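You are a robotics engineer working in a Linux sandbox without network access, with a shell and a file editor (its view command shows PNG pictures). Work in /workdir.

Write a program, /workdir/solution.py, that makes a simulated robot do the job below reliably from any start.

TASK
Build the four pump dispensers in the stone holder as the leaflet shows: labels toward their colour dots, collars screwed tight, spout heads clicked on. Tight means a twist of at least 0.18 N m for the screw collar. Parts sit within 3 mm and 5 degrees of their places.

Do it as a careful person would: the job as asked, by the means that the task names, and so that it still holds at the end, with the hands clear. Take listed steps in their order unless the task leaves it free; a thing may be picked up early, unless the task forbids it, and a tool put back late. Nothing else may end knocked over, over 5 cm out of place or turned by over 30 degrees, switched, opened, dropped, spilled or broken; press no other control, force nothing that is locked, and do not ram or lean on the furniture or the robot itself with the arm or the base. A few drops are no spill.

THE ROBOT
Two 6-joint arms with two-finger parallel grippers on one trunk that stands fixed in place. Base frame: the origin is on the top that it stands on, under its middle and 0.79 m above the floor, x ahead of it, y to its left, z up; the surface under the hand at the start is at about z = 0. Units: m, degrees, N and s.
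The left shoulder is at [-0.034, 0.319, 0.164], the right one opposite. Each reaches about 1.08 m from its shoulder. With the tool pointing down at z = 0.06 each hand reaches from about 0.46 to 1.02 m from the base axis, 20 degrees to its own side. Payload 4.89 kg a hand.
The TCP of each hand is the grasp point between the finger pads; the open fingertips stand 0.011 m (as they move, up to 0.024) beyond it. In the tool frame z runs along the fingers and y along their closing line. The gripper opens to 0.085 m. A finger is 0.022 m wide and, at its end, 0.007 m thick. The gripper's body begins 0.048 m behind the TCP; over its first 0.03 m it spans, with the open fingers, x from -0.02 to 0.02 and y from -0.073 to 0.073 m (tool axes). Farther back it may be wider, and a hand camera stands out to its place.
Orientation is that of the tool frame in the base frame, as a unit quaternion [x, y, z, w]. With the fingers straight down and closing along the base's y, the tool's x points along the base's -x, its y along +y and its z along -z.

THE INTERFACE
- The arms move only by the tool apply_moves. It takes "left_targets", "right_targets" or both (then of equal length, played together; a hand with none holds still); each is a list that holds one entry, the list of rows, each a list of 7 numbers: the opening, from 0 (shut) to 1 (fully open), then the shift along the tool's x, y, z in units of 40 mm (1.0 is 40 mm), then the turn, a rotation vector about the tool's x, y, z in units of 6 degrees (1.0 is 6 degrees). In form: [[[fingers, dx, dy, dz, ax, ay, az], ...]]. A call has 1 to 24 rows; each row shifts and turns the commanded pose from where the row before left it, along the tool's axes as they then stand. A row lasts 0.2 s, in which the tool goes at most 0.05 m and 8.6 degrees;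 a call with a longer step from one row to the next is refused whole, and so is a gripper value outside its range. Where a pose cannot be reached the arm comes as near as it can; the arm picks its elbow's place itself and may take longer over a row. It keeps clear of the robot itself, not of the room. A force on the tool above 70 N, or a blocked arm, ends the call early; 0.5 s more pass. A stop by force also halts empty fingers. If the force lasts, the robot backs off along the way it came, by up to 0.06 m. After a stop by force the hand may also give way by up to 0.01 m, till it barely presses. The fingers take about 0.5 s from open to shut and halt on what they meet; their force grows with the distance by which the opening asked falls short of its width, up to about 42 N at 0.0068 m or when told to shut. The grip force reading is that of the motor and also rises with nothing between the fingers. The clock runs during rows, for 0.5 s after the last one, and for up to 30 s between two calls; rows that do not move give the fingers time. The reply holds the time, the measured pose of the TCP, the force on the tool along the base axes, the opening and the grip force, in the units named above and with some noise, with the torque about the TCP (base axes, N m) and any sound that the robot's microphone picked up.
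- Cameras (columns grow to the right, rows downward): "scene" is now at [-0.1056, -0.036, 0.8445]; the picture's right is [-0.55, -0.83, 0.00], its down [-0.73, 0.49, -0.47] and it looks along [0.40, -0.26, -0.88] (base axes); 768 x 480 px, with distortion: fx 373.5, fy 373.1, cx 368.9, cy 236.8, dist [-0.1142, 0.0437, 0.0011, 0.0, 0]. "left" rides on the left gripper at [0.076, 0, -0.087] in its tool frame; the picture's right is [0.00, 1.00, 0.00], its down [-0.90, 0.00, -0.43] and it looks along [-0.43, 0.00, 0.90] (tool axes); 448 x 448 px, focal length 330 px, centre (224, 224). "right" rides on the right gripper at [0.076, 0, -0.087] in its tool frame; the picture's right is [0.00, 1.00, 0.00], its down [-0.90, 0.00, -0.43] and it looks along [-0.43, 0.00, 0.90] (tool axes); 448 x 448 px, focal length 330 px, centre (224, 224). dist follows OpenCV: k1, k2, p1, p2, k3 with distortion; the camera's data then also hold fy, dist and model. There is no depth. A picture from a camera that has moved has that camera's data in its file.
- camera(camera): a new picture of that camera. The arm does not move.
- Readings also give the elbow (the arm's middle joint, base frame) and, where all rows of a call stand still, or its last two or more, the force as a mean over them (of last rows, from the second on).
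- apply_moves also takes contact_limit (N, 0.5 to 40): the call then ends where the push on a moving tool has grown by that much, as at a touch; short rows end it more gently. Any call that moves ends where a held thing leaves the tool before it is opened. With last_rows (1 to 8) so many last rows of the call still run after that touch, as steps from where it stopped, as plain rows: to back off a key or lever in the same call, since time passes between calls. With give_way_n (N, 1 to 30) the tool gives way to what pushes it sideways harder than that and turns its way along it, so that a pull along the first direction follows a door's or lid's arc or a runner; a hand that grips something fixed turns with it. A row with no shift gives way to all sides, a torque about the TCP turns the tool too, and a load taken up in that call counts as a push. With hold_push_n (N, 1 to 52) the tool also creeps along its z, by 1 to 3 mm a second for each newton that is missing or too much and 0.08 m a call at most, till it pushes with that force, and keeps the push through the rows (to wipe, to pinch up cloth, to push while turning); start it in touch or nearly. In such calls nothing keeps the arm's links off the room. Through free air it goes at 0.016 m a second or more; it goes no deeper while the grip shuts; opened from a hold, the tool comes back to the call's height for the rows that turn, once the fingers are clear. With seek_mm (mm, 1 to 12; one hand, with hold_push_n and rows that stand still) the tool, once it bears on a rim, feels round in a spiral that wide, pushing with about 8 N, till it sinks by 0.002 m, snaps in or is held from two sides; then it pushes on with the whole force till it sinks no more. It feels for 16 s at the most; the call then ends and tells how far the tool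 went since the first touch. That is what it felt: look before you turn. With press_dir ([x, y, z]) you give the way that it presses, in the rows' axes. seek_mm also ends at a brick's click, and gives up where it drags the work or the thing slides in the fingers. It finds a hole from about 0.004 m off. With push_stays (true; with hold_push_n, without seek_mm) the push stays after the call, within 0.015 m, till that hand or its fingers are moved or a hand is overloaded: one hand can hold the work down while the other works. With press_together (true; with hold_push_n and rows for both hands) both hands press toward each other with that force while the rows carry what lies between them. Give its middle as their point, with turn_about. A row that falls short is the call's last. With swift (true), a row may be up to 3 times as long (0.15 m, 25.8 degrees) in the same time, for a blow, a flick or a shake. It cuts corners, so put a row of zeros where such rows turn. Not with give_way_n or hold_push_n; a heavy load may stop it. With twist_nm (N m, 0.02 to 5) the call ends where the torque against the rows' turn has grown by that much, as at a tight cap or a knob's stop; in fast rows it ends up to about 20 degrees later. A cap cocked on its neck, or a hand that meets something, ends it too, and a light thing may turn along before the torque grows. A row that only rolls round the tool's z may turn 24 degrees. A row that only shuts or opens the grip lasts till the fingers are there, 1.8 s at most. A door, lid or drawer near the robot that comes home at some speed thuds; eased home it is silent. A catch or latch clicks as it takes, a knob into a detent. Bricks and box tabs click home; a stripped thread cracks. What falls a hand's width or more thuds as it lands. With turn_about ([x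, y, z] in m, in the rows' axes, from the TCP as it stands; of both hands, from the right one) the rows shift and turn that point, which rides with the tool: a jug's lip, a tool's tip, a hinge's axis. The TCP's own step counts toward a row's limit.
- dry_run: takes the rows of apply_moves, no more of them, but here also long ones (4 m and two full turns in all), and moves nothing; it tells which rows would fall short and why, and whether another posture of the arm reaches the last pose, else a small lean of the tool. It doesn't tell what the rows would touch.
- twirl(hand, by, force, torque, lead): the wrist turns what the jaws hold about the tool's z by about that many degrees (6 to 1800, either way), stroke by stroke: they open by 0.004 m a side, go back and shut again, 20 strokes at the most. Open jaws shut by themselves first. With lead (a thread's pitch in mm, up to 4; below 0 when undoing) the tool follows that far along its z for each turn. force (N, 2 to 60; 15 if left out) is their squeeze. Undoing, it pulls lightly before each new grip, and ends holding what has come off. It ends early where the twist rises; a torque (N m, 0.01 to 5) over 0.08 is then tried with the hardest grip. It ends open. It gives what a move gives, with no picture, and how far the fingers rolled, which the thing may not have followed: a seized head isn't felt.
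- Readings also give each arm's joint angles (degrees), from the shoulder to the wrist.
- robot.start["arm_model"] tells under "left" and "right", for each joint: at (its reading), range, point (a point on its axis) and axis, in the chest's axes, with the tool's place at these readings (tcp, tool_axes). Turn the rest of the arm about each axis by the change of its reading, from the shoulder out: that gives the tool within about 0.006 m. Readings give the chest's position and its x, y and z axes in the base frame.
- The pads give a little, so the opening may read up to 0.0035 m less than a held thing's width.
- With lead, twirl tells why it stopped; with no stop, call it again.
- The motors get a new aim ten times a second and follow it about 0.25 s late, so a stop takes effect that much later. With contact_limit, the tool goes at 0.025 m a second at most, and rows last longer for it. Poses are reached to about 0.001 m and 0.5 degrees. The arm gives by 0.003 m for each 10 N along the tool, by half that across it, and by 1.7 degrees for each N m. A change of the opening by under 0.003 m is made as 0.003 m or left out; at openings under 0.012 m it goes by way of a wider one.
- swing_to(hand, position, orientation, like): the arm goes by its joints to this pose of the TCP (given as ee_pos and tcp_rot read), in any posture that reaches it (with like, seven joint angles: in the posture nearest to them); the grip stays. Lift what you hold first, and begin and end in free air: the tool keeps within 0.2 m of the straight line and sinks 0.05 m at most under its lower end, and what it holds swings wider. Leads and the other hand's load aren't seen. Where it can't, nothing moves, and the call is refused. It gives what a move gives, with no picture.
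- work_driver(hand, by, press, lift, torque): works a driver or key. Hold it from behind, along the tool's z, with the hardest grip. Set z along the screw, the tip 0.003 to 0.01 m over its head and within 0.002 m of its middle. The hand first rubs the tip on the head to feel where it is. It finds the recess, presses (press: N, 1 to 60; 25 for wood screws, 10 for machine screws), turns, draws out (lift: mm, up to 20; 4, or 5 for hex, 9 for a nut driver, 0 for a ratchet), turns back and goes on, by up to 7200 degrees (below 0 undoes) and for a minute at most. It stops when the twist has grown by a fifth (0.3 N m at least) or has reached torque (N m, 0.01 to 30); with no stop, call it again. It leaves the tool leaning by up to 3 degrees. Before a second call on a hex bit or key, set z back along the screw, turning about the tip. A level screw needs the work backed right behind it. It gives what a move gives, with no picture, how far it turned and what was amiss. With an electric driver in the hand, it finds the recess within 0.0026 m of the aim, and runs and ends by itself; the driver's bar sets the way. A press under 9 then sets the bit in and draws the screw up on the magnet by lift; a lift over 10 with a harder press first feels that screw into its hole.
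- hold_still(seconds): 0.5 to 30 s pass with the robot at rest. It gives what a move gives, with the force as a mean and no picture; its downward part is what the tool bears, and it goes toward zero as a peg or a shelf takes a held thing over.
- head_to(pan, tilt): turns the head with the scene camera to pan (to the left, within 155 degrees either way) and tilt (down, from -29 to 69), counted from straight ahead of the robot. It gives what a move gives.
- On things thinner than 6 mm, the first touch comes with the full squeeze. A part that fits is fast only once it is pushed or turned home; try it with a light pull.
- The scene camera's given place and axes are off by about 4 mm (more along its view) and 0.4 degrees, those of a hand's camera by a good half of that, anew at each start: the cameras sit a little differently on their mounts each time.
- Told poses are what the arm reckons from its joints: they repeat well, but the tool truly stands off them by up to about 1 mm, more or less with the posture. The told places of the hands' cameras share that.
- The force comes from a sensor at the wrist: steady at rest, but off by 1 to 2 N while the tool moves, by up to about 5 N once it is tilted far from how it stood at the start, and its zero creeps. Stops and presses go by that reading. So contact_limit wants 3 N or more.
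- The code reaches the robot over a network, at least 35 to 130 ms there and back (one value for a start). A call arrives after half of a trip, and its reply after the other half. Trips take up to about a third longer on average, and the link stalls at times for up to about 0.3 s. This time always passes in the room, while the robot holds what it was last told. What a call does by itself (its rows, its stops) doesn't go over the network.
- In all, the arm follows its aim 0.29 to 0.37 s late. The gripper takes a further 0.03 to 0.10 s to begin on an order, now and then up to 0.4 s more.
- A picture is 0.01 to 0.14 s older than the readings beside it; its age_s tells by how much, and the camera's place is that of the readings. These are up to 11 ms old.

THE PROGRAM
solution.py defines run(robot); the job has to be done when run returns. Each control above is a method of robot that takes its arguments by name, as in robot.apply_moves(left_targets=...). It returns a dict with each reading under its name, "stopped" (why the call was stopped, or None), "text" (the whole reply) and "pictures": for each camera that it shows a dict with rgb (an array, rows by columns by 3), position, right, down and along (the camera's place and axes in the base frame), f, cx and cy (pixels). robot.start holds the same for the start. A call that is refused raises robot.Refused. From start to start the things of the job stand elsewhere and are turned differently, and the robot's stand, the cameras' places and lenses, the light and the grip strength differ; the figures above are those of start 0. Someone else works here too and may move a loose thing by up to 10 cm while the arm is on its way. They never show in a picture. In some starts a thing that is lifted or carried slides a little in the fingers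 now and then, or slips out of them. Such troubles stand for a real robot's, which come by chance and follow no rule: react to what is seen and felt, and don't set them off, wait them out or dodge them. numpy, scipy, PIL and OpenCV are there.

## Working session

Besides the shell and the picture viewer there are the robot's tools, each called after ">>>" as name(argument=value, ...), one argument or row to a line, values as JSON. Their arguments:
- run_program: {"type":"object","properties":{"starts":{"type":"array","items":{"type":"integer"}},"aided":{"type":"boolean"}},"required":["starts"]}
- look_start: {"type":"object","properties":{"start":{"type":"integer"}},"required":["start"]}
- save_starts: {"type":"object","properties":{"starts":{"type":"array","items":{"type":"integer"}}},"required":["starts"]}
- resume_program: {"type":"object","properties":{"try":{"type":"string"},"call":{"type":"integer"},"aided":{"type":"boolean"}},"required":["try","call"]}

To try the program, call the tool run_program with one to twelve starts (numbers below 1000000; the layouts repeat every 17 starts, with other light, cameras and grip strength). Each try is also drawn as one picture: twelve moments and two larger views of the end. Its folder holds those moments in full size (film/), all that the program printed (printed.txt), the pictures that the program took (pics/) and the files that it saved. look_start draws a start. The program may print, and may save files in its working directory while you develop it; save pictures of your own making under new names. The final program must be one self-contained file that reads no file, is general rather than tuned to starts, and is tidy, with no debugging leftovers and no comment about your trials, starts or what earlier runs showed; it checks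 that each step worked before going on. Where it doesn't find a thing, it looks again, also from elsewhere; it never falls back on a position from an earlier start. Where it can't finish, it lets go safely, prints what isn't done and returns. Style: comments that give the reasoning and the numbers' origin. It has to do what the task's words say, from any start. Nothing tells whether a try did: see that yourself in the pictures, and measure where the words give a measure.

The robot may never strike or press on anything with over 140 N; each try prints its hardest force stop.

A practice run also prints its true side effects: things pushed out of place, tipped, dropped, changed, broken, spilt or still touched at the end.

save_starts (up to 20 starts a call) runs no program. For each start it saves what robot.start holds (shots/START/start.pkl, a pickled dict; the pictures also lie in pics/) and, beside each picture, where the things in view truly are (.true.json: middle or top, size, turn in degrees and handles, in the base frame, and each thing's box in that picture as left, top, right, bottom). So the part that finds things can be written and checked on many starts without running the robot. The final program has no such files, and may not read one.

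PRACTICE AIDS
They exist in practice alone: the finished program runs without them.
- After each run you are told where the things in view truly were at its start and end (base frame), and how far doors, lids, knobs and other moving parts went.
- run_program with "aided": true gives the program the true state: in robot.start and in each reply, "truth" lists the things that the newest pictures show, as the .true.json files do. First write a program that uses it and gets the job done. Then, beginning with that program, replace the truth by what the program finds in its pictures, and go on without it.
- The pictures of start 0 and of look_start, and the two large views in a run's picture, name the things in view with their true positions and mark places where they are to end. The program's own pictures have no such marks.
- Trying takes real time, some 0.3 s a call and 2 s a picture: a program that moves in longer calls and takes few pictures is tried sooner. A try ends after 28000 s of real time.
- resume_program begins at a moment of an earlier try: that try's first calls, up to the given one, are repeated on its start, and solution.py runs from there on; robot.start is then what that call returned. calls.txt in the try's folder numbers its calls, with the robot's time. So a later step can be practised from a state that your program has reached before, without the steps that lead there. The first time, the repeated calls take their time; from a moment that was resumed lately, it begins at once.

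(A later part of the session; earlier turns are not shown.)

```bash
cd /workdir; cat src/c_things.py
```

```text
# ---------------------------------------------------------------------------------------------
# The parts of the set, as measured in close pictures (m). Each has its origin in the middle of
# its foot, z up, and its front (dots, label, spout) toward its own -y.
# ---------------------------------------------------------------------------------------------
POCKET_X = (-0.102, -0.034, 0.034, 0.102)
POCKET_FLOOR, HOLDER_TOP, DOT_Y = 0.010, 0.032, -0.033
HEIGHT = {"holder": HOLDER_TOP, "bottle": 0.093, "pump": 0.102, "collar": 0.017, "head": 0.020}
# Height of a part's foot over the bottle's foot when it is home.
HOME = {"bottle": 0.0, "pump": 0.023, "collar": 0.081, "head": 0.1125}
UNSCREWED = 0.0085                             # how much higher a collar lies before it is screwed on
STEPS = ("bottle", "pump", "collar", "head")   # the leaflet's order
ROUND = ("pump", "collar")
# Width between the pads, opening to come down with, and the height over the part's foot that the
# pads stay above: a bottle is held by its upper body, a pump by the boss over its flange.
GRIP = {"bottle": (0.044, 0.060, 0.048), "pump": (0.0135, 0.034, 0.0735),
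        "collar": (0.030, 0.046, 0.003), "head": (0.020, 0.036, 0.003)}
TRAY = 0.006                                   # height of a tray's floor
AXIS = (0, 0)


def ring(radius, z, middle=AXIS):
    """A circle on a level face: a hole's rim or a dot."""
    return post(middle, radius, z, z), "t"


# Each shape is a list of blocks, with those of their edges that show in a picture:
# t the top rim, o only so much of it as is outline, b the bottom rim, s the outline of the sides.
SHAPES = {
    "holder": [(block(AXIS, 0.140, 0.043, HOLDER_TOP, 0, 0.005, 0), "t")]
              + [(block((x, 0), 0.0246, 0.0246, HOLDER_TOP, 0, 0.008, HOLDER_TOP), "t") for x in POCKET_X]
              + [ring(0.0058, HOLDER_TOP, (x, DOT_Y)) for x in POCKET_X],
    "bottle": [(block(AXIS, 0.0218, 0.0218, 0.074, 0, 0.0058, 0), "bs"),
               (block(AXIS, 0.0211, 0.0211, 0.076, 0, 0.007, 0.074), "o"),
               (post(AXIS, 0.0111, 0.093, 0.076), "ts"), ring(0.0089, 0.093)],
    "pump": [(post(AXIS, 0.0025, 0.036, 0), "bs"), (post(AXIS, 0.005, 0.0455, 0.036), ""),        # tube, cone
             (post(AXIS, 0.0074, 0.0693, 0.0455), "bs"), (post(AXIS, 0.0116, 0.072, 0.0693), "tb"),   # body, flange
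             (post(AXIS, 0.0067, 0.0826, 0.072), "os"),                                           # boss
             (post(AXIS, 0.004, 0.100, 0.0826), "s"), (post(AXIS, 0.0033, 0.1017, 0.100), "o")],  # stem
    "collar": [(post(AXIS, 0.0151, 0.0142, 0), "obs"), (post(AXIS, 0.01425, 0.017, 0.0142), "t"),
               ring(0.0073, 0.017), ring(0.012, 0)],
    "head": [(post(AXIS, 0.0099, 0.019, 0.001), "s"), (post(AXIS, 0.0091, 0.020, 0.019), "t"),
             (post(AXIS, 0.0091, 0.001, 0), "b"), ring(0.0045, 0),
             (block((0, -0.0197), 0.0036, 0.0102, 0.018, 0, 0.001, 0.0135), "obs")],
    # The light grey sides of the two open finger pads, in the tool's frame.
    "pads": [(block((0.011, y), 0.00005, 0.00255, 0.0078, 0, 0, -0.0263), "tbs") for y in (-0.04685, 0.04685)]}
# Balls (x, y, z, radius) that cover a part that is carried or lies on its side.
BALLS = {"bottle": [(x, y, z, 0.019) for x in (-0.008, 0.008) for y in (-0.008, 0.008) for z in (0.019, 0.05)],
         "pump": [(0, 0, z, r) for z, r in ((0.003, 0.003), (0.014, 0.005), (0.028, 0.006), (0.045, 0.009), (0.065, 0.012))],
         "collar": [(0, 0, 0.015, 0.017)],
         "head": [(0, 0, 0.012, 0.012), (0, -0.022, 0.014, 0.009)]}


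@functools.lru_cache(None)
def outline(solid):
    """Points around a block, a millimetre apart or 120 in all, the outward directions there, and
    the closed line that they lie on."""
    x, y, _, _, half_x, half_y, corner, _, _ = solid
    angle = np.radians(np.add.outer([0, 90, 180, 270], np.linspace(0, 90, 10)).ravel())
    centres = np.repeat([[1, 1], [-1, 1], [-1, -1], [1, -1]], 10, 0) * [half_x - corner, half_y - corner]
    loop = centres + corner * np.column_stack([np.cos(angle), np.sin(angle)]) + [x, y]
    loop, angle = np.vstack([loop, loop[:1]]), np.append(angle, 2 * np.pi)
    length = np.append(0, np.cumsum(np.linalg.norm(np.diff(loop, axis=0), axis=1)))
    count = min(int(length[-1] / 0.001) + 1, 120)
    marks = (np.arange(count) + 0.5) * length[-1] / count
    angle, zero = np.interp(marks, length, angle), np.zeros(count)
    return (np.column_stack([np.interp(marks, length, c) for c in loop.T] + [zero]),
            np.column_stack([np.cos(angle), np.sin(angle), zero]), loop)


def pinch_depth(kind):
    """How far beyond the TCP the pads pinch a part: 6 mm from their tips."""
    return fingertip(GRIP[kind][0]) - 0.006


def hand_shape(width):
    """What the hand's camera sees of the fingers, in the tool's frame."""
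    tip, half, shape = fingertip(width), width / 2, []
    for side in (-1, 1):
        shape += [(block((0, side * (half + 0.0037)), 0.011, 0.0037, tip - 0.001, 0, 0, tip - 0.0375), ""),
                  (block((0, side * (half + 0.011)), 0.007, 0.004, tip - 0.009, 0, 0, tip - 0.040), ""),
                  (block((0, side * (half + 0.030)), 0.014, 0.026, tip - 0.039, 0, 0, -0.080), "")]
    return shape + [(block(AXIS, 0.020, 0.040, -0.054, 0, 0, -0.080), "")]


class Thing:
    def __init__(self, kind, p, yaw=0.0, axes=None):
        self.kind, self.p = kind, np.array(p, float)
        self.axes = turn("z", yaw) if axes is None else axes
        self.pocket = None              # of a part that is in the holder, or is to go there
        self.colour = None              # of a bottle
        self.faced = kind != "bottle"   # whether we know which side is its front
        self.shape = SHAPES.get(kind)
        self.fallen = False             # unless it plainly stands on the bench, a tray or the rack
        self.barred = ()                # headings at which the fingers met something beside it
        self.score, self.count = 0.0, 0   # the share of its edge points that the pictures showed, of so many

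    @property
    def yaw(self):
        return bearing(self.axes[:, 0])

    @property
    def upright(self):
        return self.axes[2, 2] > 0.97

    @property
    def lying(self):
        return abs(self.axes[2, 2]) < 0.97

    @property
    def direction(self):
        """Its yaw if it stands; else the bearing of its axis, or of a bottle's most upright side."""
        if self.lying and self.kind == "bottle":
            return bearing(self.axes[:, abs(self.axes[2, :2]).argmin()]) + 90
        return bearing(self.axes[:, 2]) if self.lying else self.yaw

    @property
    def heights(self):
        corners = np.vstack([outline(b)[0] + z * UP for b, _ in SHAPES[self.kind] for z in b[7:]])
        return self.p[2] + corners @ self.axes[2]

    @property
    def floor(self):
        return self.heights.min()

    @property
    def middle(self):
        return self.at(0, 0, HEIGHT.get(self.kind, 0) / 2)

    def at(self, x, y, z):
        return self.p + self.axes @ (x, y, z)

    def moved(self, p, axes):
        """A copy of this thing in another pose."""
        other = copy.copy(self)
        other.p, other.axes = np.array(p, float), axes
        return other

    def turned(self, swing=np.eye(3), shift=0.0):
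        """A copy, turned about its middle and shifted."""
        return self.moved(self.middle + shift + swing @ (self.p - self.middle), swing @ self.axes)

    def levelled(self):
        """A copy, tipped onto the nearest face that it can rest on."""
        up = self.axes[2]
        sides = np.vstack([np.eye(3)[:2], -np.eye(3)[:2]]) if self.kind == "bottle" else [unit(up * [1, 1, 0]), -UP]
        faces = np.vstack([UP, sides])[self.kind == "pump":]
        return self.turned(Rotation.align_vectors(UP, self.axes @ faces[(faces @ up).argmax()])[0].as_matrix())

    def carried_by(self, p, axes):
        """From a tool's frame to the room."""
        return self.moved(p + axes @ self.p, axes @ self.axes)

    def seen_from(self, p, axes):
        """From the room to a tool's frame."""
        return self.moved(axes.T @ (self.p - p), axes.T @ self.axes)

    def depth(self, points):
        """How deep these points lie inside it; below 0 outside."""
        return -distances((points - self.p) @ self.axes, [b for b, _ in self.shape if b[8] > b[7]])

    def overlaps(self, other):
        """Whether the two would stand in one another."""
        return other.depth(np.array([self.middle, self.at(0, 0, 0.85 * HEIGHT[self.kind])])).max() > -0.005

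    def blocks(self):
        """The room that it takes."""
        if not self.upright:
            balls = [(self.at(x, y, z), r) for x, y, z, r in BALLS[self.kind]]
            return [post(p, r, p[2] + r) for p, r in balls]
        return [block(self.at(x, y, 0), half_x, half_y, self.p[2] + top, self.yaw, corner, self.p[2] + bottom)
                for (x, y, _, _, half_x, half_y, corner, bottom, top), _ in self.shape if top > bottom]


def rest_poses(kind, fallen=False):
    """The ways in which a thing stands, or all those in which it may rest after a fall, with its
    middle over the origin. Its floor is put halfway between the bench and a tray."""
    # Tilt, turn about its own axis, height of its middle, and the turn after which it looks the same.
    ways = {"holder": [(0, 0, 0.013, 180)],
            "bottle": [(0, 0, 0.0465, 90), (90, 0, 0.022, 360)],
            "pump": [(0, 0, 0.057, 1), (82.5, 0, 0.009, 360), (104, 0, 0.0165, 360)],   # on its tube or its stem
            "collar": [(0, 0, 0.0085, 1), (180, 0, 0.0085, 1), (90, 0, 0.015, 180)],
            "head": [(0, 0, 0.010, 360), (180, 0, 0.010, 360), (90, 78, 0.010, 360), (90, -78, 0.010, 360)]}[kind]
    poses = []
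    for tilt, roll, height, span in ways if fallen else ways[:1]:
        for yaw in np.arange(0, span, 4 if kind == "holder" else 5 if kind == "pump" else 10):
            axes = turn("z", yaw) @ turn("x", tilt) @ turn("z", roll)
            poses.append(Thing(kind, (height + TRAY / 2) * UP - HEIGHT[kind] / 2 * axes[:, 2], axes=axes))
            poses[-1].fallen = fallen
            if kind == "pump" and tilt == 0:   # the rack hides its tube
                poses[-1].shape = SHAPES[kind][2:]
    return poses


def any_poses(kind):
    """A part turned every way, with its middle at the origin; a long one in finer steps."""
    count, rolls = {"bottle": (160, (0, 30, 60)), "pump": (400, (0,)), "collar": (90, (0,)), "head": (50, range(0, 360, 30))}[kind]
    k, rolls = grid(np.arange(count), rolls)
    tilts = np.degrees(np.arccos(1 - 2 * k / (count - 1)))   # a spiral that covers the sphere evenly
    poses = [Thing(kind, -HEIGHT[kind] / 2 * axes[:, 2], axes=axes) for axes in turn("z", 137.5 * k) @ turn("x", tilts) @ turn("z", rolls)]
    for pose in poses:
        pose.fallen = True
    return [pose for pose in poses if kind != "bottle" or pose.axes[2, 2] > -0.6]
```

```bash
cd /workdir; cat src/d_eyes.py | head -250
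```

```text
# ---------------------------------------------------------------------------------------------
# Seeing. A part is found and measured by laying the edges of its shape over those of pictures.
# ---------------------------------------------------------------------------------------------
CAMERA_PLACE = np.array([0.076, 0.0, -0.087])                              # as given, tool frame
CAMERA_AXES = turn("y", -25.5) @ np.array([[0, -1, 0], [1, 0, 0], [0, 0, 1.0]])   # right, down, along
# A thing is there if this share of its edges is. Clutter mimics a small shape more easily than a big one.
SURE = {"holder": 0.3, "bottle": 0.45, "pump": 0.48, "collar": 0.48, "head": 0.48}
CLEAR_EDGE = 0.06   # change of brightness per pixel, as a share of it, that counts as a full edge
# Spots on each thing that are dark or pale in any light: holes, black and white plastic, stone.
TONES = {"holder": ("pale", [(x, y, HOLDER_TOP) for x in (-0.068, 0, 0.068) for y in (-0.03, 0.03)]),
         "bottle": ("dark", [(0, 0, 0.093)]), "pump": ("pale", [(0, 0, 0.072), (0, 0, 0.095)]),
         "collar": ("dark", [(0, 0, 0.015)]), "head": ("dark", [(0, 0, 0.012), (0, -0.022, 0.016)])}
SIGHT = np.append([0.0015, 0.003, 0.005, 0.008], np.arange(0.012, 0.16, 0.005))   # steps along a ray


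def shape_edges(shape, eye):
    """Points on the edges of a shape as seen from the eye, and the edges' directions."""
    points, directions = [], []
    for solid, shown in shape:
        around, outward, loop = outline(solid)
        bottom, top = solid[7:]
        facing = ((eye - around) * outward).sum(1) > 0
        for letter, z, part in (("t", top, np.s_[:]), ("b", bottom, np.s_[:]), ("o", top, facing != (eye[2] > top))):
            if letter in shown:
                points.append(around[part] + z * UP)
                directions.append(np.cross(UP, outward[part]))
        if "s" in shown and facing.any():
            off = wrap(bearing(loop - eye[:2]) - bearing(solid[:2] - eye[:2]))
            heights = np.arange(bottom + 0.001, top - 0.0005, 0.001)
            for x, y in loop[[off.argmin(), off.argmax()]]:
                points.append([x, y, 0] + np.outer(heights, UP))
                directions.append(np.tile(UP, (len(heights), 1)))
    return np.vstack(points), np.vstack(directions)


class View:
    """What a hand's camera has in sight from p; hand lists the fingers and their load."""

    def __init__(self, data, p, axes, hand):
        self.f, self.centre, self.size = data["f"], np.array([data["cx"], data["cy"]]), len(data["rgb"])
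        self.p, self.axes, self.hand = p, axes, hand

    def project(self, points):
        v = (points - self.p) @ self.axes
        return self.centre - 0.5 + self.f * v[..., :2] / np.maximum(v[..., 2:], 0.01)

    def pixels(self, points):
        """Rows and columns; what lies outside the picture comes to its border, which is not free."""
        pixels = np.rint(self.project(points)).clip(0, self.size - 1).astype(int)
        return pixels[..., 1], pixels[..., 0]

    def faces(self, thing):
        """Whether the thing is in the picture or near its border."""
        return abs(self.project(thing.middle) - self.centre).max() < 0.75 * self.size

    def shows(self, points, things, framed=True):
        """Which of the points lie in the picture with none of the things in front of them."""
        pixels = self.project(points)
        shown = ((pixels > 4) & (pixels < self.size - 5)).all(-1) | (not framed)
        sight = unit(self.p - points)
        far = shown & framed & (np.linalg.norm(self.p - points, axis=-1) > 0.24)   # their rays end before the hand
        if far.any():
            shown[far] = self.free[self.pixels(points[far])]
        for thing in things:
            if shown.any():
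                ray = points[shown, None] + SIGHT[:, None] * sight[shown, None]
                shown[shown] = thing.depth(ray).max(-1) < 0.0002
        return shown

    def free(self):
        """Where the camera sees past the hand, worked out for squares of four pixels."""
        v, u = grid(*[np.arange(2.0, self.size, 4)] * 2)
        rays = unit(np.column_stack([u - self.centre[0], v - self.centre[1], 0 * u + self.f])) @ self.axes.T
        return self.shows(self.p + 0.19 * rays, self.hand).reshape(self.size // 4, -1).repeat(4, 0).repeat(4, 1)

    def edges(self, thing, others, spacing=2.0, framed=True):
        """The thing's edge points in sight, about so many pixels apart, and their normals in
        the picture."""
        points, directions = shape_edges(thing.shape, (self.p - thing.p) @ thing.axes)
        points, directions = thing.p + points @ thing.axes.T, directions @ thing.axes.T
        pixels = self.project(points)
        steps = np.minimum(np.linalg.norm(np.diff(pixels, axis=0), axis=1), spacing)
        keep = np.diff(np.append(0, np.cumsum(steps)) // spacing, prepend=-1) > 0
        keep[keep] = self.shows(points[keep], [thing] + near(thing, others), framed)
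        # Rims that are seen edge-on fall onto one line, which is to count once.
        keep = np.flatnonzero(keep)[np.unique(pixels[keep] // spacing @ [1, 10000], return_index=True)[1]]
        along = unit(self.project(points[keep] + 0.0001 * directions[keep]) - pixels[keep])
        return points[keep], along[:, ::-1] * [1, -1]


class Picture(View):
    def __init__(self, data, p, axes, hand):
        super().__init__(data, p, axes, hand)
        self.rgb = data["rgb"].astype(np.float32)
        smooth = cv2.GaussianBlur(self.rgb, (0, 0), 0.7)
        self.slopes = [cv2.Scharr(smooth, -1, *d, scale=1 / 32) for d in ((1, 0), (0, 1))]
        # Edges are judged against the brightness around them; the added share keeps grain out.
        self.level = cv2.GaussianBlur(self.rgb.mean(-1), (0, 0), 3) + 0.25 * np.median(self.rgb.mean(-1)) + 4
        self.maps = {}

    def bench(self):
        """How bright the bench is, which fills most of the picture."""
        return np.median(self.rgb.max(-1)[self.free])

    def tones(self):
        """Where the picture is dark and where it is pale."""
        smooth = cv2.blur(self.rgb, (3, 3))
        most, least = smooth.max(-1), smooth.min(-1)
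        return {"dark": minimum_filter(most, 5) < 0.65 * self.bench,
                "pale": maximum_filter((least > 0.6 * self.bench) & (least > 0.65 * most), 5)}

    @staticmethod
    def sample(image, pixels, smooth=cv2.INTER_LINEAR):
        flat = pixels.reshape(len(pixels), -1, 2).astype(np.float32)
        values = cv2.remap(image, flat, None, smooth, borderMode=cv2.BORDER_REPLICATE)
        return values.reshape(pixels.shape[:-1] + image.shape[2:])

    @staticmethod
    def strength(dx, dy, nx, ny):
        """How strongly the colours change along a normal, and along it only."""
        size = lambda v: np.sqrt((v * v).mean(-1))
        return size(dx * nx + dy * ny) - 0.7 * size(dx * ny - dy * nx)

    def without(self, things):
        """A copy in which the edges of these things are wiped out, so that they mislead no search."""
        keep = np.ones(self.rgb.shape[:2], np.float32)
        for thing in (t for t in things if t.kind in SHAPES and self.faces(t)):
            keep[self.pixels(self.edges(thing, things, 1.0)[0])] = 0
        other = copy.copy(self)
        other.slopes, other.maps = [slope * minimum_filter(keep, 4)[..., None] for slope in self.slopes], {}
        return other

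    def edge_maps(self, slack):
        """For eight directions, how clear an edge there is within so many pixels."""
        if slack not in self.maps:
            angles = np.arange(8, dtype=np.float32) * np.pi / 8
            maps = np.array([self.strength(*self.slopes, np.cos(a), np.sin(a)) / self.level for a in angles])
            maps = maximum_filter(np.clip(maps / CLEAR_EDGE, 0, 1), (1, 2 * slack + 1, 2 * slack + 1))
            self.maps[slack] = maps - 0.5 * np.roll(maps, 4, 0)   # print has edges every way
        return self.maps[slack]

    def nearest_edges(self, points, normals, reach):
        """For each point, the offset (pixels) along its normal to the best edge, and how clear it is."""
        offsets = np.arange(-reach, reach + 0.1, 0.25)
        pixels = self.project(points)
        line = pixels[:, None] + offsets[:, None] * normals[:, None]
        dx, dy = (self.sample(slope, line, cv2.INTER_CUBIC) for slope in self.slopes)
        strength = self.strength(dx, dy, normals[:, None, :1], normals[:, None, 1:])
        strength = strength / self.sample(self.level, pixels)[:, None] / CLEAR_EDGE
        before, here, after = strength[:, :-2], strength[:, 1:-1], strength[:, 2:]
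        peaks = np.where((here >= before) & (here > after), np.maximum(here, 0), 0)
        best = np.arange(len(points)), (np.sqrt(peaks) * (1 - 0.6 * (offsets[1:-1] / reach) ** 2)).argmax(1)
        bend = np.maximum(2 * here[best] - before[best] - after[best], 1e-6)
        between = np.clip(0.5 * (after[best] - before[best]) / bend, -0.5, 0.5)
        return offsets[1:-1][best[1]] + 0.25 * between, np.minimum(peaks[best], 1)

    def share_of(self, thing, others):
        """The share of the thing's edges that the picture shows where they should be, and how many
        points that rests on. Their worst direction counts half: a straight line fits anything."""
        points, normals = self.edges(thing, others + self.hand)
        if len(points) < 12:
            return 0.0, 0
        offsets, clear = self.nearest_edges(points, normals, 2.5)
        found = clear * (abs(offsets) < 1.25)
        across = np.cos(np.radians(bearing(normals)[:, None] - np.arange(0, 180, 15))) ** 4
        return np.sqrt(found.mean() * (found @ across / (across.sum(0) + 0.5)).min()), len(points)

    def colours_at(self, points, thing, others):
        """The colours of those points on a thing that are in sight."""
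        return self.rgb[self.pixels(points[self.shows(points, [thing] + near(thing, others) + self.hand)])]


def near(thing, others):
    """Those of the others that are near enough to hide some of the thing."""
    span = lambda t: 0.14 if t.kind in ("holder", "rack", "hand") else 0.07
    return [t for t in others if np.linalg.norm((t.p - thing.p)[:2]) < span(t) + span(thing)]


def fit(thing, pictures, others, spread, frame=np.eye(3), pivot=None, reaches=(3, 2.5, 2, 1.5, 1.5)):
    """The thing, moved till its edges lie on those in the pictures. spread tells how far off it
    may be: three shifts (m) and three turns (degrees) along the frame's axes. An edge is looked
    for within reach (pixels), which narrows from round to round."""
    spread = np.append(spread[:3], np.radians(spread[3:]))
    pivot = thing.middle if pivot is None else pivot
    change, first = np.zeros(6), thing
    for reach in reaches:
        slopes, offsets, weights = [], [], []
        for picture in pictures:
            points, normals = picture.edges(thing, others + picture.hand)
            if len(points):
                offset, clear = picture.nearest_edges(points, normals, reach)
                arms = points - pivot - frame @ change[:3]
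                moves = [np.broadcast_to(a, arms.shape) for a in frame.T] + [np.cross(a, arms) for a in frame.T]
                shifts = picture.project(points + 1e-5 * np.array(moves)) - picture.project(points)
                slopes.append((shifts * normals).sum(-1).T / 1e-5)
                offsets.append(offset)
                weights.append(clear)
        if sum(map(len, offsets)) < 12:
            return None
        slopes, offsets, clear = np.vstack(slopes) * spread, np.concatenate(offsets), np.concatenate(weights)
        step, prior = np.zeros(6), change / np.maximum(spread, 1e-9)
        for _ in range(6):   # neighbouring points err alike: four of them weigh as one of 0.5 pixels
            weight = clear / (1 + ((offsets - slopes @ step) / (0.4 * reach)) ** 2) ** 2
            step = np.linalg.solve(slopes.T * weight @ slopes + np.eye(6), slopes.T @ (weight * offsets) - prior)
        change = change + step * spread
        swing = Rotation.from_rotvec(frame @ change[3:]).as_matrix()
        thing = first.moved(pivot + frame @ change[:3] + swing @ (first.p - pivot), swing @ first.axes)
    shares, counts = np.array([picture.share_of(thing, others) for picture in pictures]).T
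    thing.score, thing.count = shares @ counts / max(counts.sum(), 1), counts.sum()
    return thing


def match(thing, pictures, others, shifts, slack, held=False):
    """How well the pictures show the thing, give or take slack (m), at each of these shifts from
    where it is; from 0 to 1."""
    found, looked, most = np.zeros(len(shifts)), 0, 12
    for picture in (picture for picture in pictures if picture.faces(thing)):
        blur = int(np.clip(np.rint(slack * picture.f / np.linalg.norm(thing.middle - picture.p) - 0.5), 1, 5))
        points, normals = picture.edges(thing, others + picture.hand * held, 1.5 + blur, framed=False)
        v, u = picture.pixels(points + shifts[:, None])
        shown = np.ones(v.shape, bool) if held else picture.free[v, u]
        directions = np.rint(bearing(normals) / 22.5).astype(int) % 8
        found += (picture.edge_maps(blur)[directions, v, u] * shown).sum(1)
        looked, most = looked + shown.sum(1), max(most, len(points))
    return found / np.maximum(looked, 0.7 * most)   # a glimpse of a corner is not enough


def has_tones(thing, picture, shifts):
    """Whether the picture shows the thing's place, at each shift, and is as dark or pale there
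    as the thing would make it."""
    tone, spots = TONES[thing.kind]
    if thing.kind in ("bottle", "collar") and thing.lying:   # its dark hole only shows from above
        return picture.free[picture.pixels(thing.middle + shifts)]
    pixels = [picture.pixels(thing.at(*spot) + shifts) for spot in spots]
    shown, fits = np.array([picture.free[at] for at in pixels]), np.array([picture.tones[tone][at] for at in pixels])
    return (shown.mean(0) > 0.7) & (fits | ~shown).all(0)


def settle_on(thing, pictures, others, height=0.003):
    """The thing, fitted as one that rests on something. Round things keep their yaw."""
    tilt, yaw = 8 * thing.fallen, 6 * (thing.fallen or thing.kind not in ROUND)
    return fit(thing, [picture for picture in pictures if picture.faces(thing)], others,
               [0.004, 0.004, height * (thing.kind != "holder"), tilt, tilt, yaw], reaches=(5, 3.5, 2.5, 2, 1.5, 1.5))
```

```bash
cd /workdir; cat src/d_eyes.py | tail -n +251
```

```text
def lattice(low, high, step):
    """Points a step apart between two corners; on the bench if these have no height."""
    return np.column_stack(grid(*[np.arange(a, b, step) for a, b in zip(low, high)], *[[0.0]] * (3 - len(low))))


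def solid_to(kind, others):
    """Those of the others that such a part can't be in: a collar may be round a pump."""
    return [t for t in others if (kind, t.kind) != ("collar", "pump")]


def guess_among(poses, pictures, others, places, step):
    """Things that the pictures roughly show: each has one of the poses, shifted to one of the
    places, which are a step apart. The likeliest come first."""
    blocks = [b for t in solid_to(poses[0].kind, others) for b in t.blocks()]
    places = places[distances(places + np.mean([pose.middle for pose in poses], 0), blocks) > 0.003]
    cells = (places - places.min(0, initial=1)) // [0.09, 0.09, 0.06] @ [10000, 100, 1]   # over a cell, a thing looks much the same
    guesses = []
    for pose in poses:
        likely = np.any([has_tones(pose, picture, places) for picture in pictures], 0) & (places[:, 2] + pose.floor > -0.005)
        for cell in np.unique(cells[likely]):
            here = places[likely & (cells == cell)]
            scores = match(pose.turned(shift=here.mean(0)), pictures, [], here - here.mean(0), 0.7 * step)
            for _ in range(3):
                if scores.max() > 0.15:
                    guesses.append(pose.turned(shift=here[scores.argmax()]))
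                    guesses[-1].score = scores.max()
                scores = scores * (np.linalg.norm(here - here[scores.argmax()], axis=1) > 0.02)
    return sorted(guesses, key=lambda guess: -guess.score)


def is_shown(thing, pictures):
    """Whether a fitted thing has both its edges and its tones in the pictures."""
    return thing.score > SURE[thing.kind] and any(has_tones(thing, picture, np.zeros(3)) for picture in pictures)


def search(poses, pictures, others, places, step, count):
    """Up to count such things, each fitted to the pictures; the clearest first."""
    # Many guesses at one place count less, to leave room for other places.
    guesses = guess_among(poses, pictures, others, places, step)[:1000]
    middles = np.reshape([guess.middle for guess in guesses], (-1, 3))
    rivals = np.tril(np.linalg.norm(middles - middles[:, None], axis=-1) < 0.012).sum(1)
    order = np.argsort(0.08 * rivals - [guess.score for guess in guesses])[:4 * count + 8 + 12 * poses[0].fallen]
    found = []
    for thing in sorted(filter(None, (settle_on(guesses[i], pictures, others) for i in order)), key=lambda t: -t.score):
        if len(found) < count and not any(map(thing.overlaps, solid_to(thing.kind, others + found))):
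            thing = settle_on(thing, pictures, others + found)   # those found so far may hide some of it
            if thing and is_shown(thing, pictures):
                found.append(thing)
    return found


def merit(thing, pictures):
    """How much of the pictures' edges a fitted thing accounts for, beyond the third or so that
    chance gives. Only its neck tells a bottle's ends apart."""
    neck = copy.copy(thing)
    neck.shape = thing.shape[2:]
    telling = max(picture.share_of(neck, [thing])[0] for picture in pictures) if thing.kind == "bottle" else 1
    return (min(thing.score, 2 * telling) - 0.3) * np.sqrt(thing.count)


def identify(guess, pictures, others):
    """The part that close pictures show near a guess, turned any way; or None. It looks much the
    same from its other end or spun about its axis, so the best fit has to beat those poses too."""
    poses, best, fits = any_poses(guess.kind) + rest_poses(guess.kind, fallen=True) + [guess], guess, []
    for count in (20, 10, 6):
        places = lattice(best.middle - [0.018, 0.018, 0.012], best.middle + [0.019, 0.019, 0.033], 0.003)
        guesses = guess_among([pose.turned(shift=-pose.middle) for pose in poses], pictures, others, places, 0.003)
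        fits += [t for t in (settle_on(g, pictures, others) for g in guesses[:count])
                 if t and t.floor > -0.007 and not any(map(t.overlaps, solid_to(t.kind, others)))]
        best = max(fits, key=lambda t: merit(t, pictures), default=None)
        if not best or best.score < 0.35:
            return None
        tilts = np.concatenate([turn("x", [0, -12, 12, 180]), turn("y", [-12, 12])])
        spins = turn("z", range(0, 360 if guess.kind == "head" else 1, 10))
        poses = [best.turned(best.axes @ tilt @ spin @ best.axes.T) for tilt in tilts for spin in spins]
    return best if is_shown(best, pictures) else None


def measure(thing, pictures, others):
    """The thing as the pictures show it, if the last of them has it within about 10 mm of where
    it is thought to be; else None. A part in the holder has less play, and a known height."""
    fitted = thing.pocket is not None
    steps = 0.0015 * (np.arange(-3, 4) if fitted else np.arange(-6, 7))
    shifts = np.column_stack(grid(steps, steps, [0.0]))
    turns = ([0, -2, 2] if thing.kind == "holder" else np.arange(-24, 25, 6) if thing.kind == "head" else
             [0] if fitted or (thing.kind in ROUND and not thing.lying) else [0, -8, 8])
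    guesses = []
    for guess in (thing.turned(turn("z", angle)) for angle in turns):
        scores = match(guess, pictures[-1:], others, shifts, 0.001) - 5 * np.linalg.norm(shifts, axis=1)
        guesses.append((scores.max(), guess.turned(shift=shifts[scores.argmax()])))
    height = 0 if fitted else 0.001 if thing.fallen else 0.003
    fits = [settle_on(guess, pictures, others, height) for _, guess in sorted(guesses, key=lambda g: -g[0])[:3]]
    seen = max(filter(None, fits), key=lambda t: t.score, default=None)
    if not seen or pictures[-1].share_of(seen, others)[0] < SURE[thing.kind]:
        return None
    if fitted or thing.fallen or thing.kind == "holder":
        return seen
    # Pictures tell the distance less well than a known floor does. Pumps hang 3 mm over their tray.
    floors = np.array([TRAY + 0.003] if thing.kind == "pump" else [0, TRAY])
    drop, sight = floors[abs(floors - seen.floor).argmin()] - seen.floor, seen.middle - pictures[-1].p
    return settle_on(seen.turned(shift=sight * drop / sight[2]), pictures, others, 0)


def in_hand(load, picture, carried):
    """The load, in the tool's frame, as it sits in the fingers; None if it isn't seen there. From
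    one side, lower and farther off look much alike. So its place along the pads is measured while
    it still stands on its floor; once carried, it is taken to slide down or to turn between them."""
    tool = picture.hand[0]
    thing, bare = load.carried_by(tool.p, tool.axes), copy.copy(picture)
    bare.hand = [tool]
    pads, along = tool.p + pinch_depth(load.kind) * tool.axes[:, 2], np.cross(tool.axes[:, 1], UP)
    spread = ([0.0004, 0.001, 0.002] if carried else [0.002, 0.001, 0.0003]) + [0.7, 1.5, 2 * (load.kind not in ROUND)]
    fitted = lambda guess: fit(guess, [bare], [], spread, np.column_stack([along, np.cross(UP, along), UP]), pads)
    x, y, down = grid(np.arange(-0.003, 0.0031, 0.001), [-0.001, 0, 0.001], np.arange(-0.006, 0.03, 0.001) * carried)
    shifts = np.unique(np.outer(x, along) + np.outer(y, tool.axes[:, 1]) - np.outer(down, UP), axis=0)
    guesses = {}

    def try_out(tilt, spin):
        swing = Rotation.from_rotvec(tilt * tool.axes[:, 1], degrees=True).as_matrix()
        guess = thing.moved(pads + swing @ (thing.p - pads), swing @ thing.axes @ turn("z", spin))
        scores = match(guess, [bare], [], shifts, 0.0006, held=True) - 40 * np.linalg.norm(shifts[:, :2], axis=1)
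        guesses[tilt, spin] = scores.max() - 0.004 * abs(tilt) - 0.001 * abs(spin), guess.turned(shift=shifts[scores.argmax()])

    ranked = lambda: sorted(guesses, key=lambda angles: -guesses[angles][0])
    for spin in range(-48, 49, 4) if load.kind == "head" else [0]:   # its spout is a lever to spin it by
        try_out(0, spin)
    spin = ranked()[0][1]
    for tilt in range(-24, 25, 3) if carried else []:
        try_out(tilt, spin)
    seen = fitted(thing)
    for angles in ranked()[:3]:
        other = fitted(guesses[angles][1])
        if other and (not seen or other.score > seen.score + 0.08):
            seen = other
    return seen.seen_from(tool.p, tool.axes) if seen and seen.score > 0.35 else None


def hue(colours):
    """A colour by its ratios, which light changes little, and only a quarter of its brightness."""
    level = np.log(np.median(colours, 0) + 8)
    return level - 0.75 * level.mean()


def read_dots(holder, pictures, others):
    """Turns the holder's front to the side with the dots, and gives their colours."""
    readings = []
    for side in (holder, holder.turned(turn("z", 180))):
        patch = np.column_stack(grid([-0.002, 0, 0.002], [-0.002, 0, 0.002], [0])) @ side.axes.T
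        colours = [np.vstack([picture.colours_at(side.at(x, DOT_Y, HOLDER_TOP) + patch, side, others) for picture in pictures])
                   for x in POCKET_X]
        if min(map(len, colours)) >= 5:
            hues = np.array([hue(c) for c in colours])
            readings.append((hues.std(0).sum(), side.axes, hues))
    variety, axes, hues = max(readings, key=lambda reading: reading[0], default=(0, None, None))
    if variety < 0.4:   # bare stone is much the same all along
        return None
    holder.axes = axes
    return hues


def label_on(side, picture, others):
    """How clearly the picture shows white paper on a bottle's front: a label gives over 1.5, bare
    plastic under 1.25 in light or shade. NaN if that side is not in sight."""
    patch = lambda *heights: side.p + np.column_stack(grid(np.linspace(-0.012, 0.012, 7), [-0.022], heights)) @ side.axes.T
    label, above, below = (picture.colours_at(points, side, others) for points in
                           (patch(*np.linspace(0.036, 0.060, 9)), patch(0.070, 0.072), patch(0.021, 0.024)))
    if unit(picture.p - side.at(0, -0.022, 0.05)) @ -side.axes[:, 1] < 0.25 or len(label) < 30 or len(above) < 6:
        return np.nan
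    paper = np.percentile(label, 70, axis=0) + 8   # between the lines of print
    plastic = np.max([np.median(strip, 0) + 8 for strip in (above, below) if len(strip) >= 6], 0)
    return min((paper / plastic).max(), 2) * paper.min() / picture.bench


def read_bottle(bottle, pictures, others):
    """Notes the bottle's colour, and turns its front to the side that bears the label."""
    sides = [bottle.moved(bottle.p, bottle.axes @ turn("z", 90 * k)) for k in range(4)]
    shoulder = np.column_stack(grid(np.linspace(-0.014, 0.014, 7), [-0.015, -0.017], [0.0762]))
    body = np.vstack([picture.colours_at(side.p + shoulder @ side.axes.T, side, others) for side in sides for picture in pictures])
    labels = np.ma.median(np.ma.masked_invalid([[label_on(side, picture, others) for side in sides] for picture in pictures]), 0).filled(0)
    if len(body) > 10 and labels.max() > 1.4 and labels.max() > 1.3 * np.sort(labels)[-2]:
        bottle.axes, bottle.colour, bottle.faced = sides[labels.argmax()].axes, hue(body), True


class Camera:
    """The camera on a hand."""

    def __init__(self, arm):
        self.arm, self.data = arm, arm.robot.start["pictures"][arm.hand]
        self.place, self.axes, self.score = CAMERA_PLACE, CAMERA_AXES, 0.5
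        self.calibrate()

    def calibrate(self):
        """Finds how the camera truly sits on its mount, from a picture of the open fingers. It is
        said to be off by about 2 mm and 0.25 degrees."""
        if self.score > 0.8 or self.arm.width < Arm.FULL - 0.001:
            return
        picture, pads = Picture(self.data, CAMERA_PLACE, CAMERA_AXES, []), Thing("pads", (0, 0, 0))
        shifts = np.column_stack(grid(*[np.arange(-0.008, 0.0081, 0.0007)] * 3))
        pads.p = shifts[match(pads, [picture], [], shifts, 0.0005, held=True).argmax()]
        pads = fit(pads, [picture], [], [0.004] * 3 + [0.35] * 3, pivot=pads.p + CAMERA_PLACE)
        if pads and pads.score > self.score:
            self.place, self.axes, self.score = pads.axes.T @ (CAMERA_PLACE - pads.p), pads.axes.T @ CAMERA_AXES, pads.score

    def view(self, p, axes, kind=View):
        """What it has in sight with the tool in this pose."""
        hand = Thing("hand", p, axes=axes)
        hand.shape = hand_shape(self.arm.width)
        load = [self.arm.load.carried_by(p, axes)] if self.arm.load else []
        return kind(self.data, p + axes @ self.place, axes @ self.axes, [hand] + load)

    def take(self):
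        self.data = self.arm.robot.camera(camera=self.arm.hand)["pictures"][self.arm.hand]
        self.calibrate()
        # The picture's own axes have more digits than the reading of the tool's.
        told = np.column_stack([self.data[name] for name in ("right", "down", "along")])
        return self.view(self.arm.p, Rotation.from_matrix(told @ CAMERA_AXES.T).as_matrix(), Picture)
```

```bash
cd /workdir; head -240 src/e_job.py
```

```text
# ---------------------------------------------------------------------------------------------
# What stands where, and which hand can take it where.
# ---------------------------------------------------------------------------------------------
HOVER_LOOSE, HOVER_FITTED = 0.128, 0.160   # heights for a carried part: over the rack, over the heads
HEADINGS, LEANS = np.arange(0.0, 360, 10), np.array([0.0, 15, 25, 35, 45])
# A quarter turn of a part on the bench takes the tool from one of these leans to the other.
# They leave the camera and the wrist equally far, about 0.025 m, over the bench.
TURNING_LEANS = (50.0, -40.0)


def pad_reach(axes, direction):
    """How far the pads, 22 mm wide, stand out in a direction from where they pinch."""
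    return 0.006 * (axes[..., 2] @ direction) + 0.011 * abs(axes[..., 0] @ direction)


def grips(thing):
    """The headings and leans at which a part may be taken, and what each costs."""
    small, other_way = thing.kind in ("collar", "head"), []   # the other way, a part can be moved but not stood up
    if thing.lying:   # across its axis, or by its ends
        sides, other_way = [0.0, 180], [90.0, 270] * small
    elif thing.kind in ROUND:
        sides = HEADINGS
    elif thing.kind == "bottle":   # by two opposite sides
        sides = np.arange(0.0, 360, 90)
    elif thing.upright:   # across its spout, or nearly so
        sides = np.add.outer([90.0, 270], [-12, 0, 12]).ravel()
    else:   # with its spout on the bench, it is free all round
        sides, other_way = [90.0, 270], np.add.outer([0.0, 180], [-40, -20, 0, 20, 40]).ravel()
    leans = np.union1d(-LEANS[:3], LEANS) if thing.fallen else LEANS if thing.kind in ROUND else LEANS[:3]
    sides, leans = grid(np.append(sides, other_way), leans)
    headings = thing.direction + sides
    costs = 0.6 * abs(wrap(sides, 90)) * (thing.kind == "head") + 150 * np.isin(sides, other_way)
    for barred in thing.barred:
        costs = costs + 200 * (abs(wrap(headings - barred, 180)) < 35)
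    return headings, leans, costs


def grip_pose(thing, heading, lean):
    """The tool's pose on a part that rests."""
    axes, axis, low = pointing(heading, lean), thing.axes[:, 2], GRIP[thing.kind][2]
    lowest = thing.floor + pad_reach(axes, -UP)   # with the pads' tips on its floor
    if not thing.lying:
        low += 0.005 * (thing.kind == "head" and not thing.upright)   # over its spout
        pinch = thing.middle + np.multiply.outer(lowest + low - thing.middle[2], axis / axis[2])
    else:   # a pump by its boss, a head short of its spout, the others in their middle
        reach = pad_reach(axes, -axis)
        along = {"pump": low + reach, "head": 0.012 - pad_reach(axes, axis)}.get(thing.kind, HEIGHT[thing.kind] / 2 + 0 * reach)
        pinch = thing.p + np.multiply.outer(along, axis)
        pinch[..., 2] = np.maximum(pinch[..., 2], lowest + 0.003)
    return pinch - pinch_depth(thing.kind) * axes[..., 2], axes


def by_ends(load):
    return abs(load.axes[1, 2]) > 0.7


def gripped(thing, p, axes):
    """A part in the tool's frame, once the fingers have centred it and laid it flat against the pads."""
    load = thing.seen_from(p, axes)
    across = load.axes[1] * ([0, 0, 1] if by_ends(load) else [1, 1, 0])   # the closing line in the part's frame
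    if thing.kind == "bottle":
        across = across * (abs(across) == abs(across).max())
    load = load.turned(Rotation.align_vectors([0, 1, 0], load.axes @ unit(across))[0].as_matrix())
    return load.turned(shift=-load.middle * [0, 1, 0])


def can_tip(load, axes):
    """Whether a quarter turn about the closing line brings a load nearer to standing. A head that
    is held along its spout can only be laid on its top: the spout would be in the fingers' way."""
    thing = load.carried_by(0, axes)
    return not thing.upright and not by_ends(load) and (thing.lying or load.kind != "head" or abs(load.axes[1, 1]) < 0.7)


def holding(load, goal):
    """The tool's pose that puts its load where the goal is."""
    axes = goal.axes @ load.axes.T
    return goal.p - axes @ load.p, axes


def heading_of(axes):
    return bearing(np.cross(UP, axes[..., 1]))


def hover_rise(thing):
    """How far a part has to be lifted from its place before it can travel."""
    return max((HOVER_LOOSE if thing.pocket is None and thing.floor < 0.03 else HOVER_FITTED) - thing.floor, 0.03)


def hover(hand, thing, p, axes):
    return inverse(hand, p + hover_rise(thing) * UP, axes)


def tool_balls(width, load=None):
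    balls = [(*load.at(x, y, z), r) for x, y, z, r in BALLS[load.kind]] if load else []
    return np.vstack([hand_balls(width)] + balls)


def needs_turning(thing):
    """A pump goes into its bottle straight from where it lies; other parts are stood up first."""
    return thing.fallen and thing.kind != "pump"


class Plan:
    """Which hand takes which part with which grip, and where it puts it."""

    def __init__(self, cost, hand, thing, heading, lean, goal):
        self.cost, self.hand, self.thing, self.heading, self.lean, self.goal = cost, hand, thing, heading, lean, goal
        self.load = gripped(thing, *grip_pose(thing, heading, lean))


class Bench:
    def __init__(self, robot):
        self.robot = robot
        self.arms = {hand: Arm(robot, hand) for hand in OTHER}
        self.room = Room(robot.start["pictures"]["scene"]["position"])
        self.hand = "left"                    # the one that is out; the other one is parked
        self.holder, self.rack, self.dots = None, None, None
        self.strip = None                     # from y to y: between rack and bottles nothing foreign lies
        self.loose = []                       # parts that are still to be fitted
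        self.built = [{} for _ in POCKET_X]   # the parts in each pocket, by kind
        self.tight = [False] * len(POCKET_X)

    def things(self, but=None):
        fitted = [part for parts in self.built for part in parts.values()]
        return [t for t in self.loose + fitted + [self.holder, self.rack] if t not in (None, but)]

    def blocks(self, but=None):
        """All that is known to be in the way, but for a part and what it goes onto."""
        spared = lambda t: t is but or (but is not None and but.pocket is not None and t.pocket == but.pocket)
        return [b for thing in self.things() if not spared(thing) for b in thing.blocks()]

    def home(self, kind, pocket):
        """A part as it is to end."""
        part = Thing(kind, self.holder.at(POCKET_X[pocket], 0, POCKET_FLOOR + HOME[kind]), self.holder.yaw)
        part.pocket, part.faced = pocket, True
        return part

    def open_pockets(self, kind):
        """The pockets that are ready for this kind of part. Those near the right arm's base come
        last, as what stands there is in the way of its shoulder."""
        ready = [k for k, parts in enumerate(self.built)
                 if len(parts) == STEPS.index(kind) and (kind != "head" or self.tight[k])]
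        return sorted(ready, key=lambda k: -np.linalg.norm((self.home(kind, k).p - SHOULDER)[:2]))

    def goals(self, kind, pocket):
        """The ways in which a part may go home: a round one turned at will."""
        home = self.home(kind, pocket)
        return [home.turned(turn("z", yaw)) for yaw in range(0, 360 if kind in ROUND else 1, 10)]

    def column_costs(self, hand, thing, p, axes, opening, level=CLUTTER):
        """What it costs to go straight down to each of these poses on a part; infinite where it
        can't be done."""
        rise = hover_rise(thing) * np.array([0, 0.1, 0.25, 0.5, 0.75, 1])
        q = inverse(hand, p[:, None] + rise[:, None] * UP, axes[:, None])
        balls, other, blocks = hand_balls(opening), PARKED[OTHER[hand]], self.blocks(thing)
        if level < CLUTTER:
            blocks += [block((0, y + side), 2, 1, CLUTTER) for y, side in zip(self.strip, (-1, 1))]
        leeway = self.room.leeway(hand, q[:, 0], balls, blocks, other, level)
        ok = leeway > 0
        leeway[ok] = np.minimum(self.room.leeway(hand, q[ok], balls, blocks, other, level).min(-1),
                                self.room.leeway(hand, q[ok, -1], balls, blocks, other) + 0.004)
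        # Room for the fingers counts most, then an upright tool, then joints far from their ends.
        lean = np.degrees(np.arccos(np.clip(-axes[:, 2, 2], -1, 1)))
        strain = np.maximum(abs(q[..., 5]).max(-1) - 140, 0) + np.maximum(30 - q[..., 2].min(-1), 0)
        cost = 2500 * np.maximum(0.008 - leeway, 0) + 0.4 * lean + 0.2 * strain + 0.02 * abs(q[:, 0, 5])
        return np.where(leeway > 0, cost, np.inf)

    def lean_costs(self, hand, thing, leans, headings=HEADINGS):
        """What it costs, for each heading, to hold a part on a free spot with each of these leans."""
        pinch = np.append(thing.middle[:2], thing.floor + 0.015)
        return sum(self.column_costs(hand, thing, pinch - 0.018 * axes[..., 2], axes, GRIP[thing.kind][1], RIM)
                   for axes in (pointing(headings, lean) for lean in leans))

    def turning_room(self, hand, thing):
        """At how many headings this hand can lean far enough to tip a part over where it lies."""
        return min(np.isfinite(self.lean_costs(hand, thing, (0, lean))).sum() for lean in TURNING_LEANS)

    def plans(self, hand, thing, goals):
        """For each grip that this hand can get on the part, the best of the goals: these are the
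        part in one place, turned in several ways."""
        width, opening, _ = GRIP[thing.kind]
        headings, leans, costs = grips(thing)
        costs = costs + self.column_costs(hand, thing, *grip_pose(thing, headings, leans), opening)
        usable = [i for i in np.argsort(costs) if np.isfinite(costs[i])]
        if thing.kind in ROUND and not thing.lying:   # one heading is as good as another for what follows
            usable = {leans[i]: i for i in usable[::-1]}.values()
        plans = []
        for i in usable:
            plan = Plan(costs[i], hand, thing, headings[i], leans[i], None)
            p, axes = (np.array(values) for values in zip(*(holding(plan.load, goal) for goal in goals)))
            there = self.column_costs(hand, goals[0], p, axes, width + 0.010)
            plan.cost, plan.goal = plan.cost + there.min(), goals[there.argmin()]
            plans += [plan] * int(np.isfinite(plan.cost))
        return plans

    def passable(self, plan):
        """Whether the arm gets to the part, on to its goal, and back to its parking place."""
        hand, thing, empty = plan.hand, plan.thing, hand_balls(Arm.FULL)
        stops = [self.arms[hand].q, hover(hand, thing, *holding(plan.load, thing)),
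                 hover(hand, plan.goal, *holding(plan.load, plan.goal)), PARKED[hand]]
        legs = [(empty, self.blocks()), (tool_balls(GRIP[thing.kind][0], plan.load), self.blocks(thing)),
                (empty, self.blocks(thing) + plan.goal.blocks())]
        return all(self.room.path(hand, a, b, balls, blocks, PARKED[OTHER[hand]]) is not None
                   for a, b, (balls, blocks) in zip(stops, stops[1:], legs))

    def best(self, plans):
        """The cheapest plan that is passable, or None. Changing hands costs extra."""
        plans = sorted(plans, key=lambda plan: plan.cost + 8 * (plan.hand != self.hand))
        for hand in dict.fromkeys(plan.hand for plan in plans):
            for plan in [plan for plan in plans if plan.hand == hand][:8]:
                if self.passable(plan):
                    return plan
        return None

    def choose(self, options, hands=OTHER):
        """The best plan for any of these pairs of a part and its goals, or None."""
        return self.best(plan for thing, goals in options for hand in hands for plan in self.plans(hand, thing, goals))


# ---------------------------------------------------------------------------------------------
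# Getting about and looking.
# ---------------------------------------------------------------------------------------------
# Where the things of the job are laid out: from the robot's foot to the leaflet, within the hands' reach.
LAID_OUT = (0.07, -0.75), (0.475, 0.33)
ROLLED = (-0.10, -0.85), (0.53, 0.55)   # how far a fallen part may roll and still be got at


class Scout(Bench):
    def __init__(self, robot):
        super().__init__(robot)
        self.cameras = {hand: Camera(arm) for hand, arm in self.arms.items()}

    def travel(self, arm, goal, opening=None):
        """Takes the arm to a posture, over and around everything."""
        for _ in range(3):
            balls = tool_balls(max(arm.width, opening or 0), arm.load)
            path = self.room.path(arm.hand, arm.q, goal, balls, self.blocks(), self.arms[OTHER[arm.hand]].q)
            if path is None:
```

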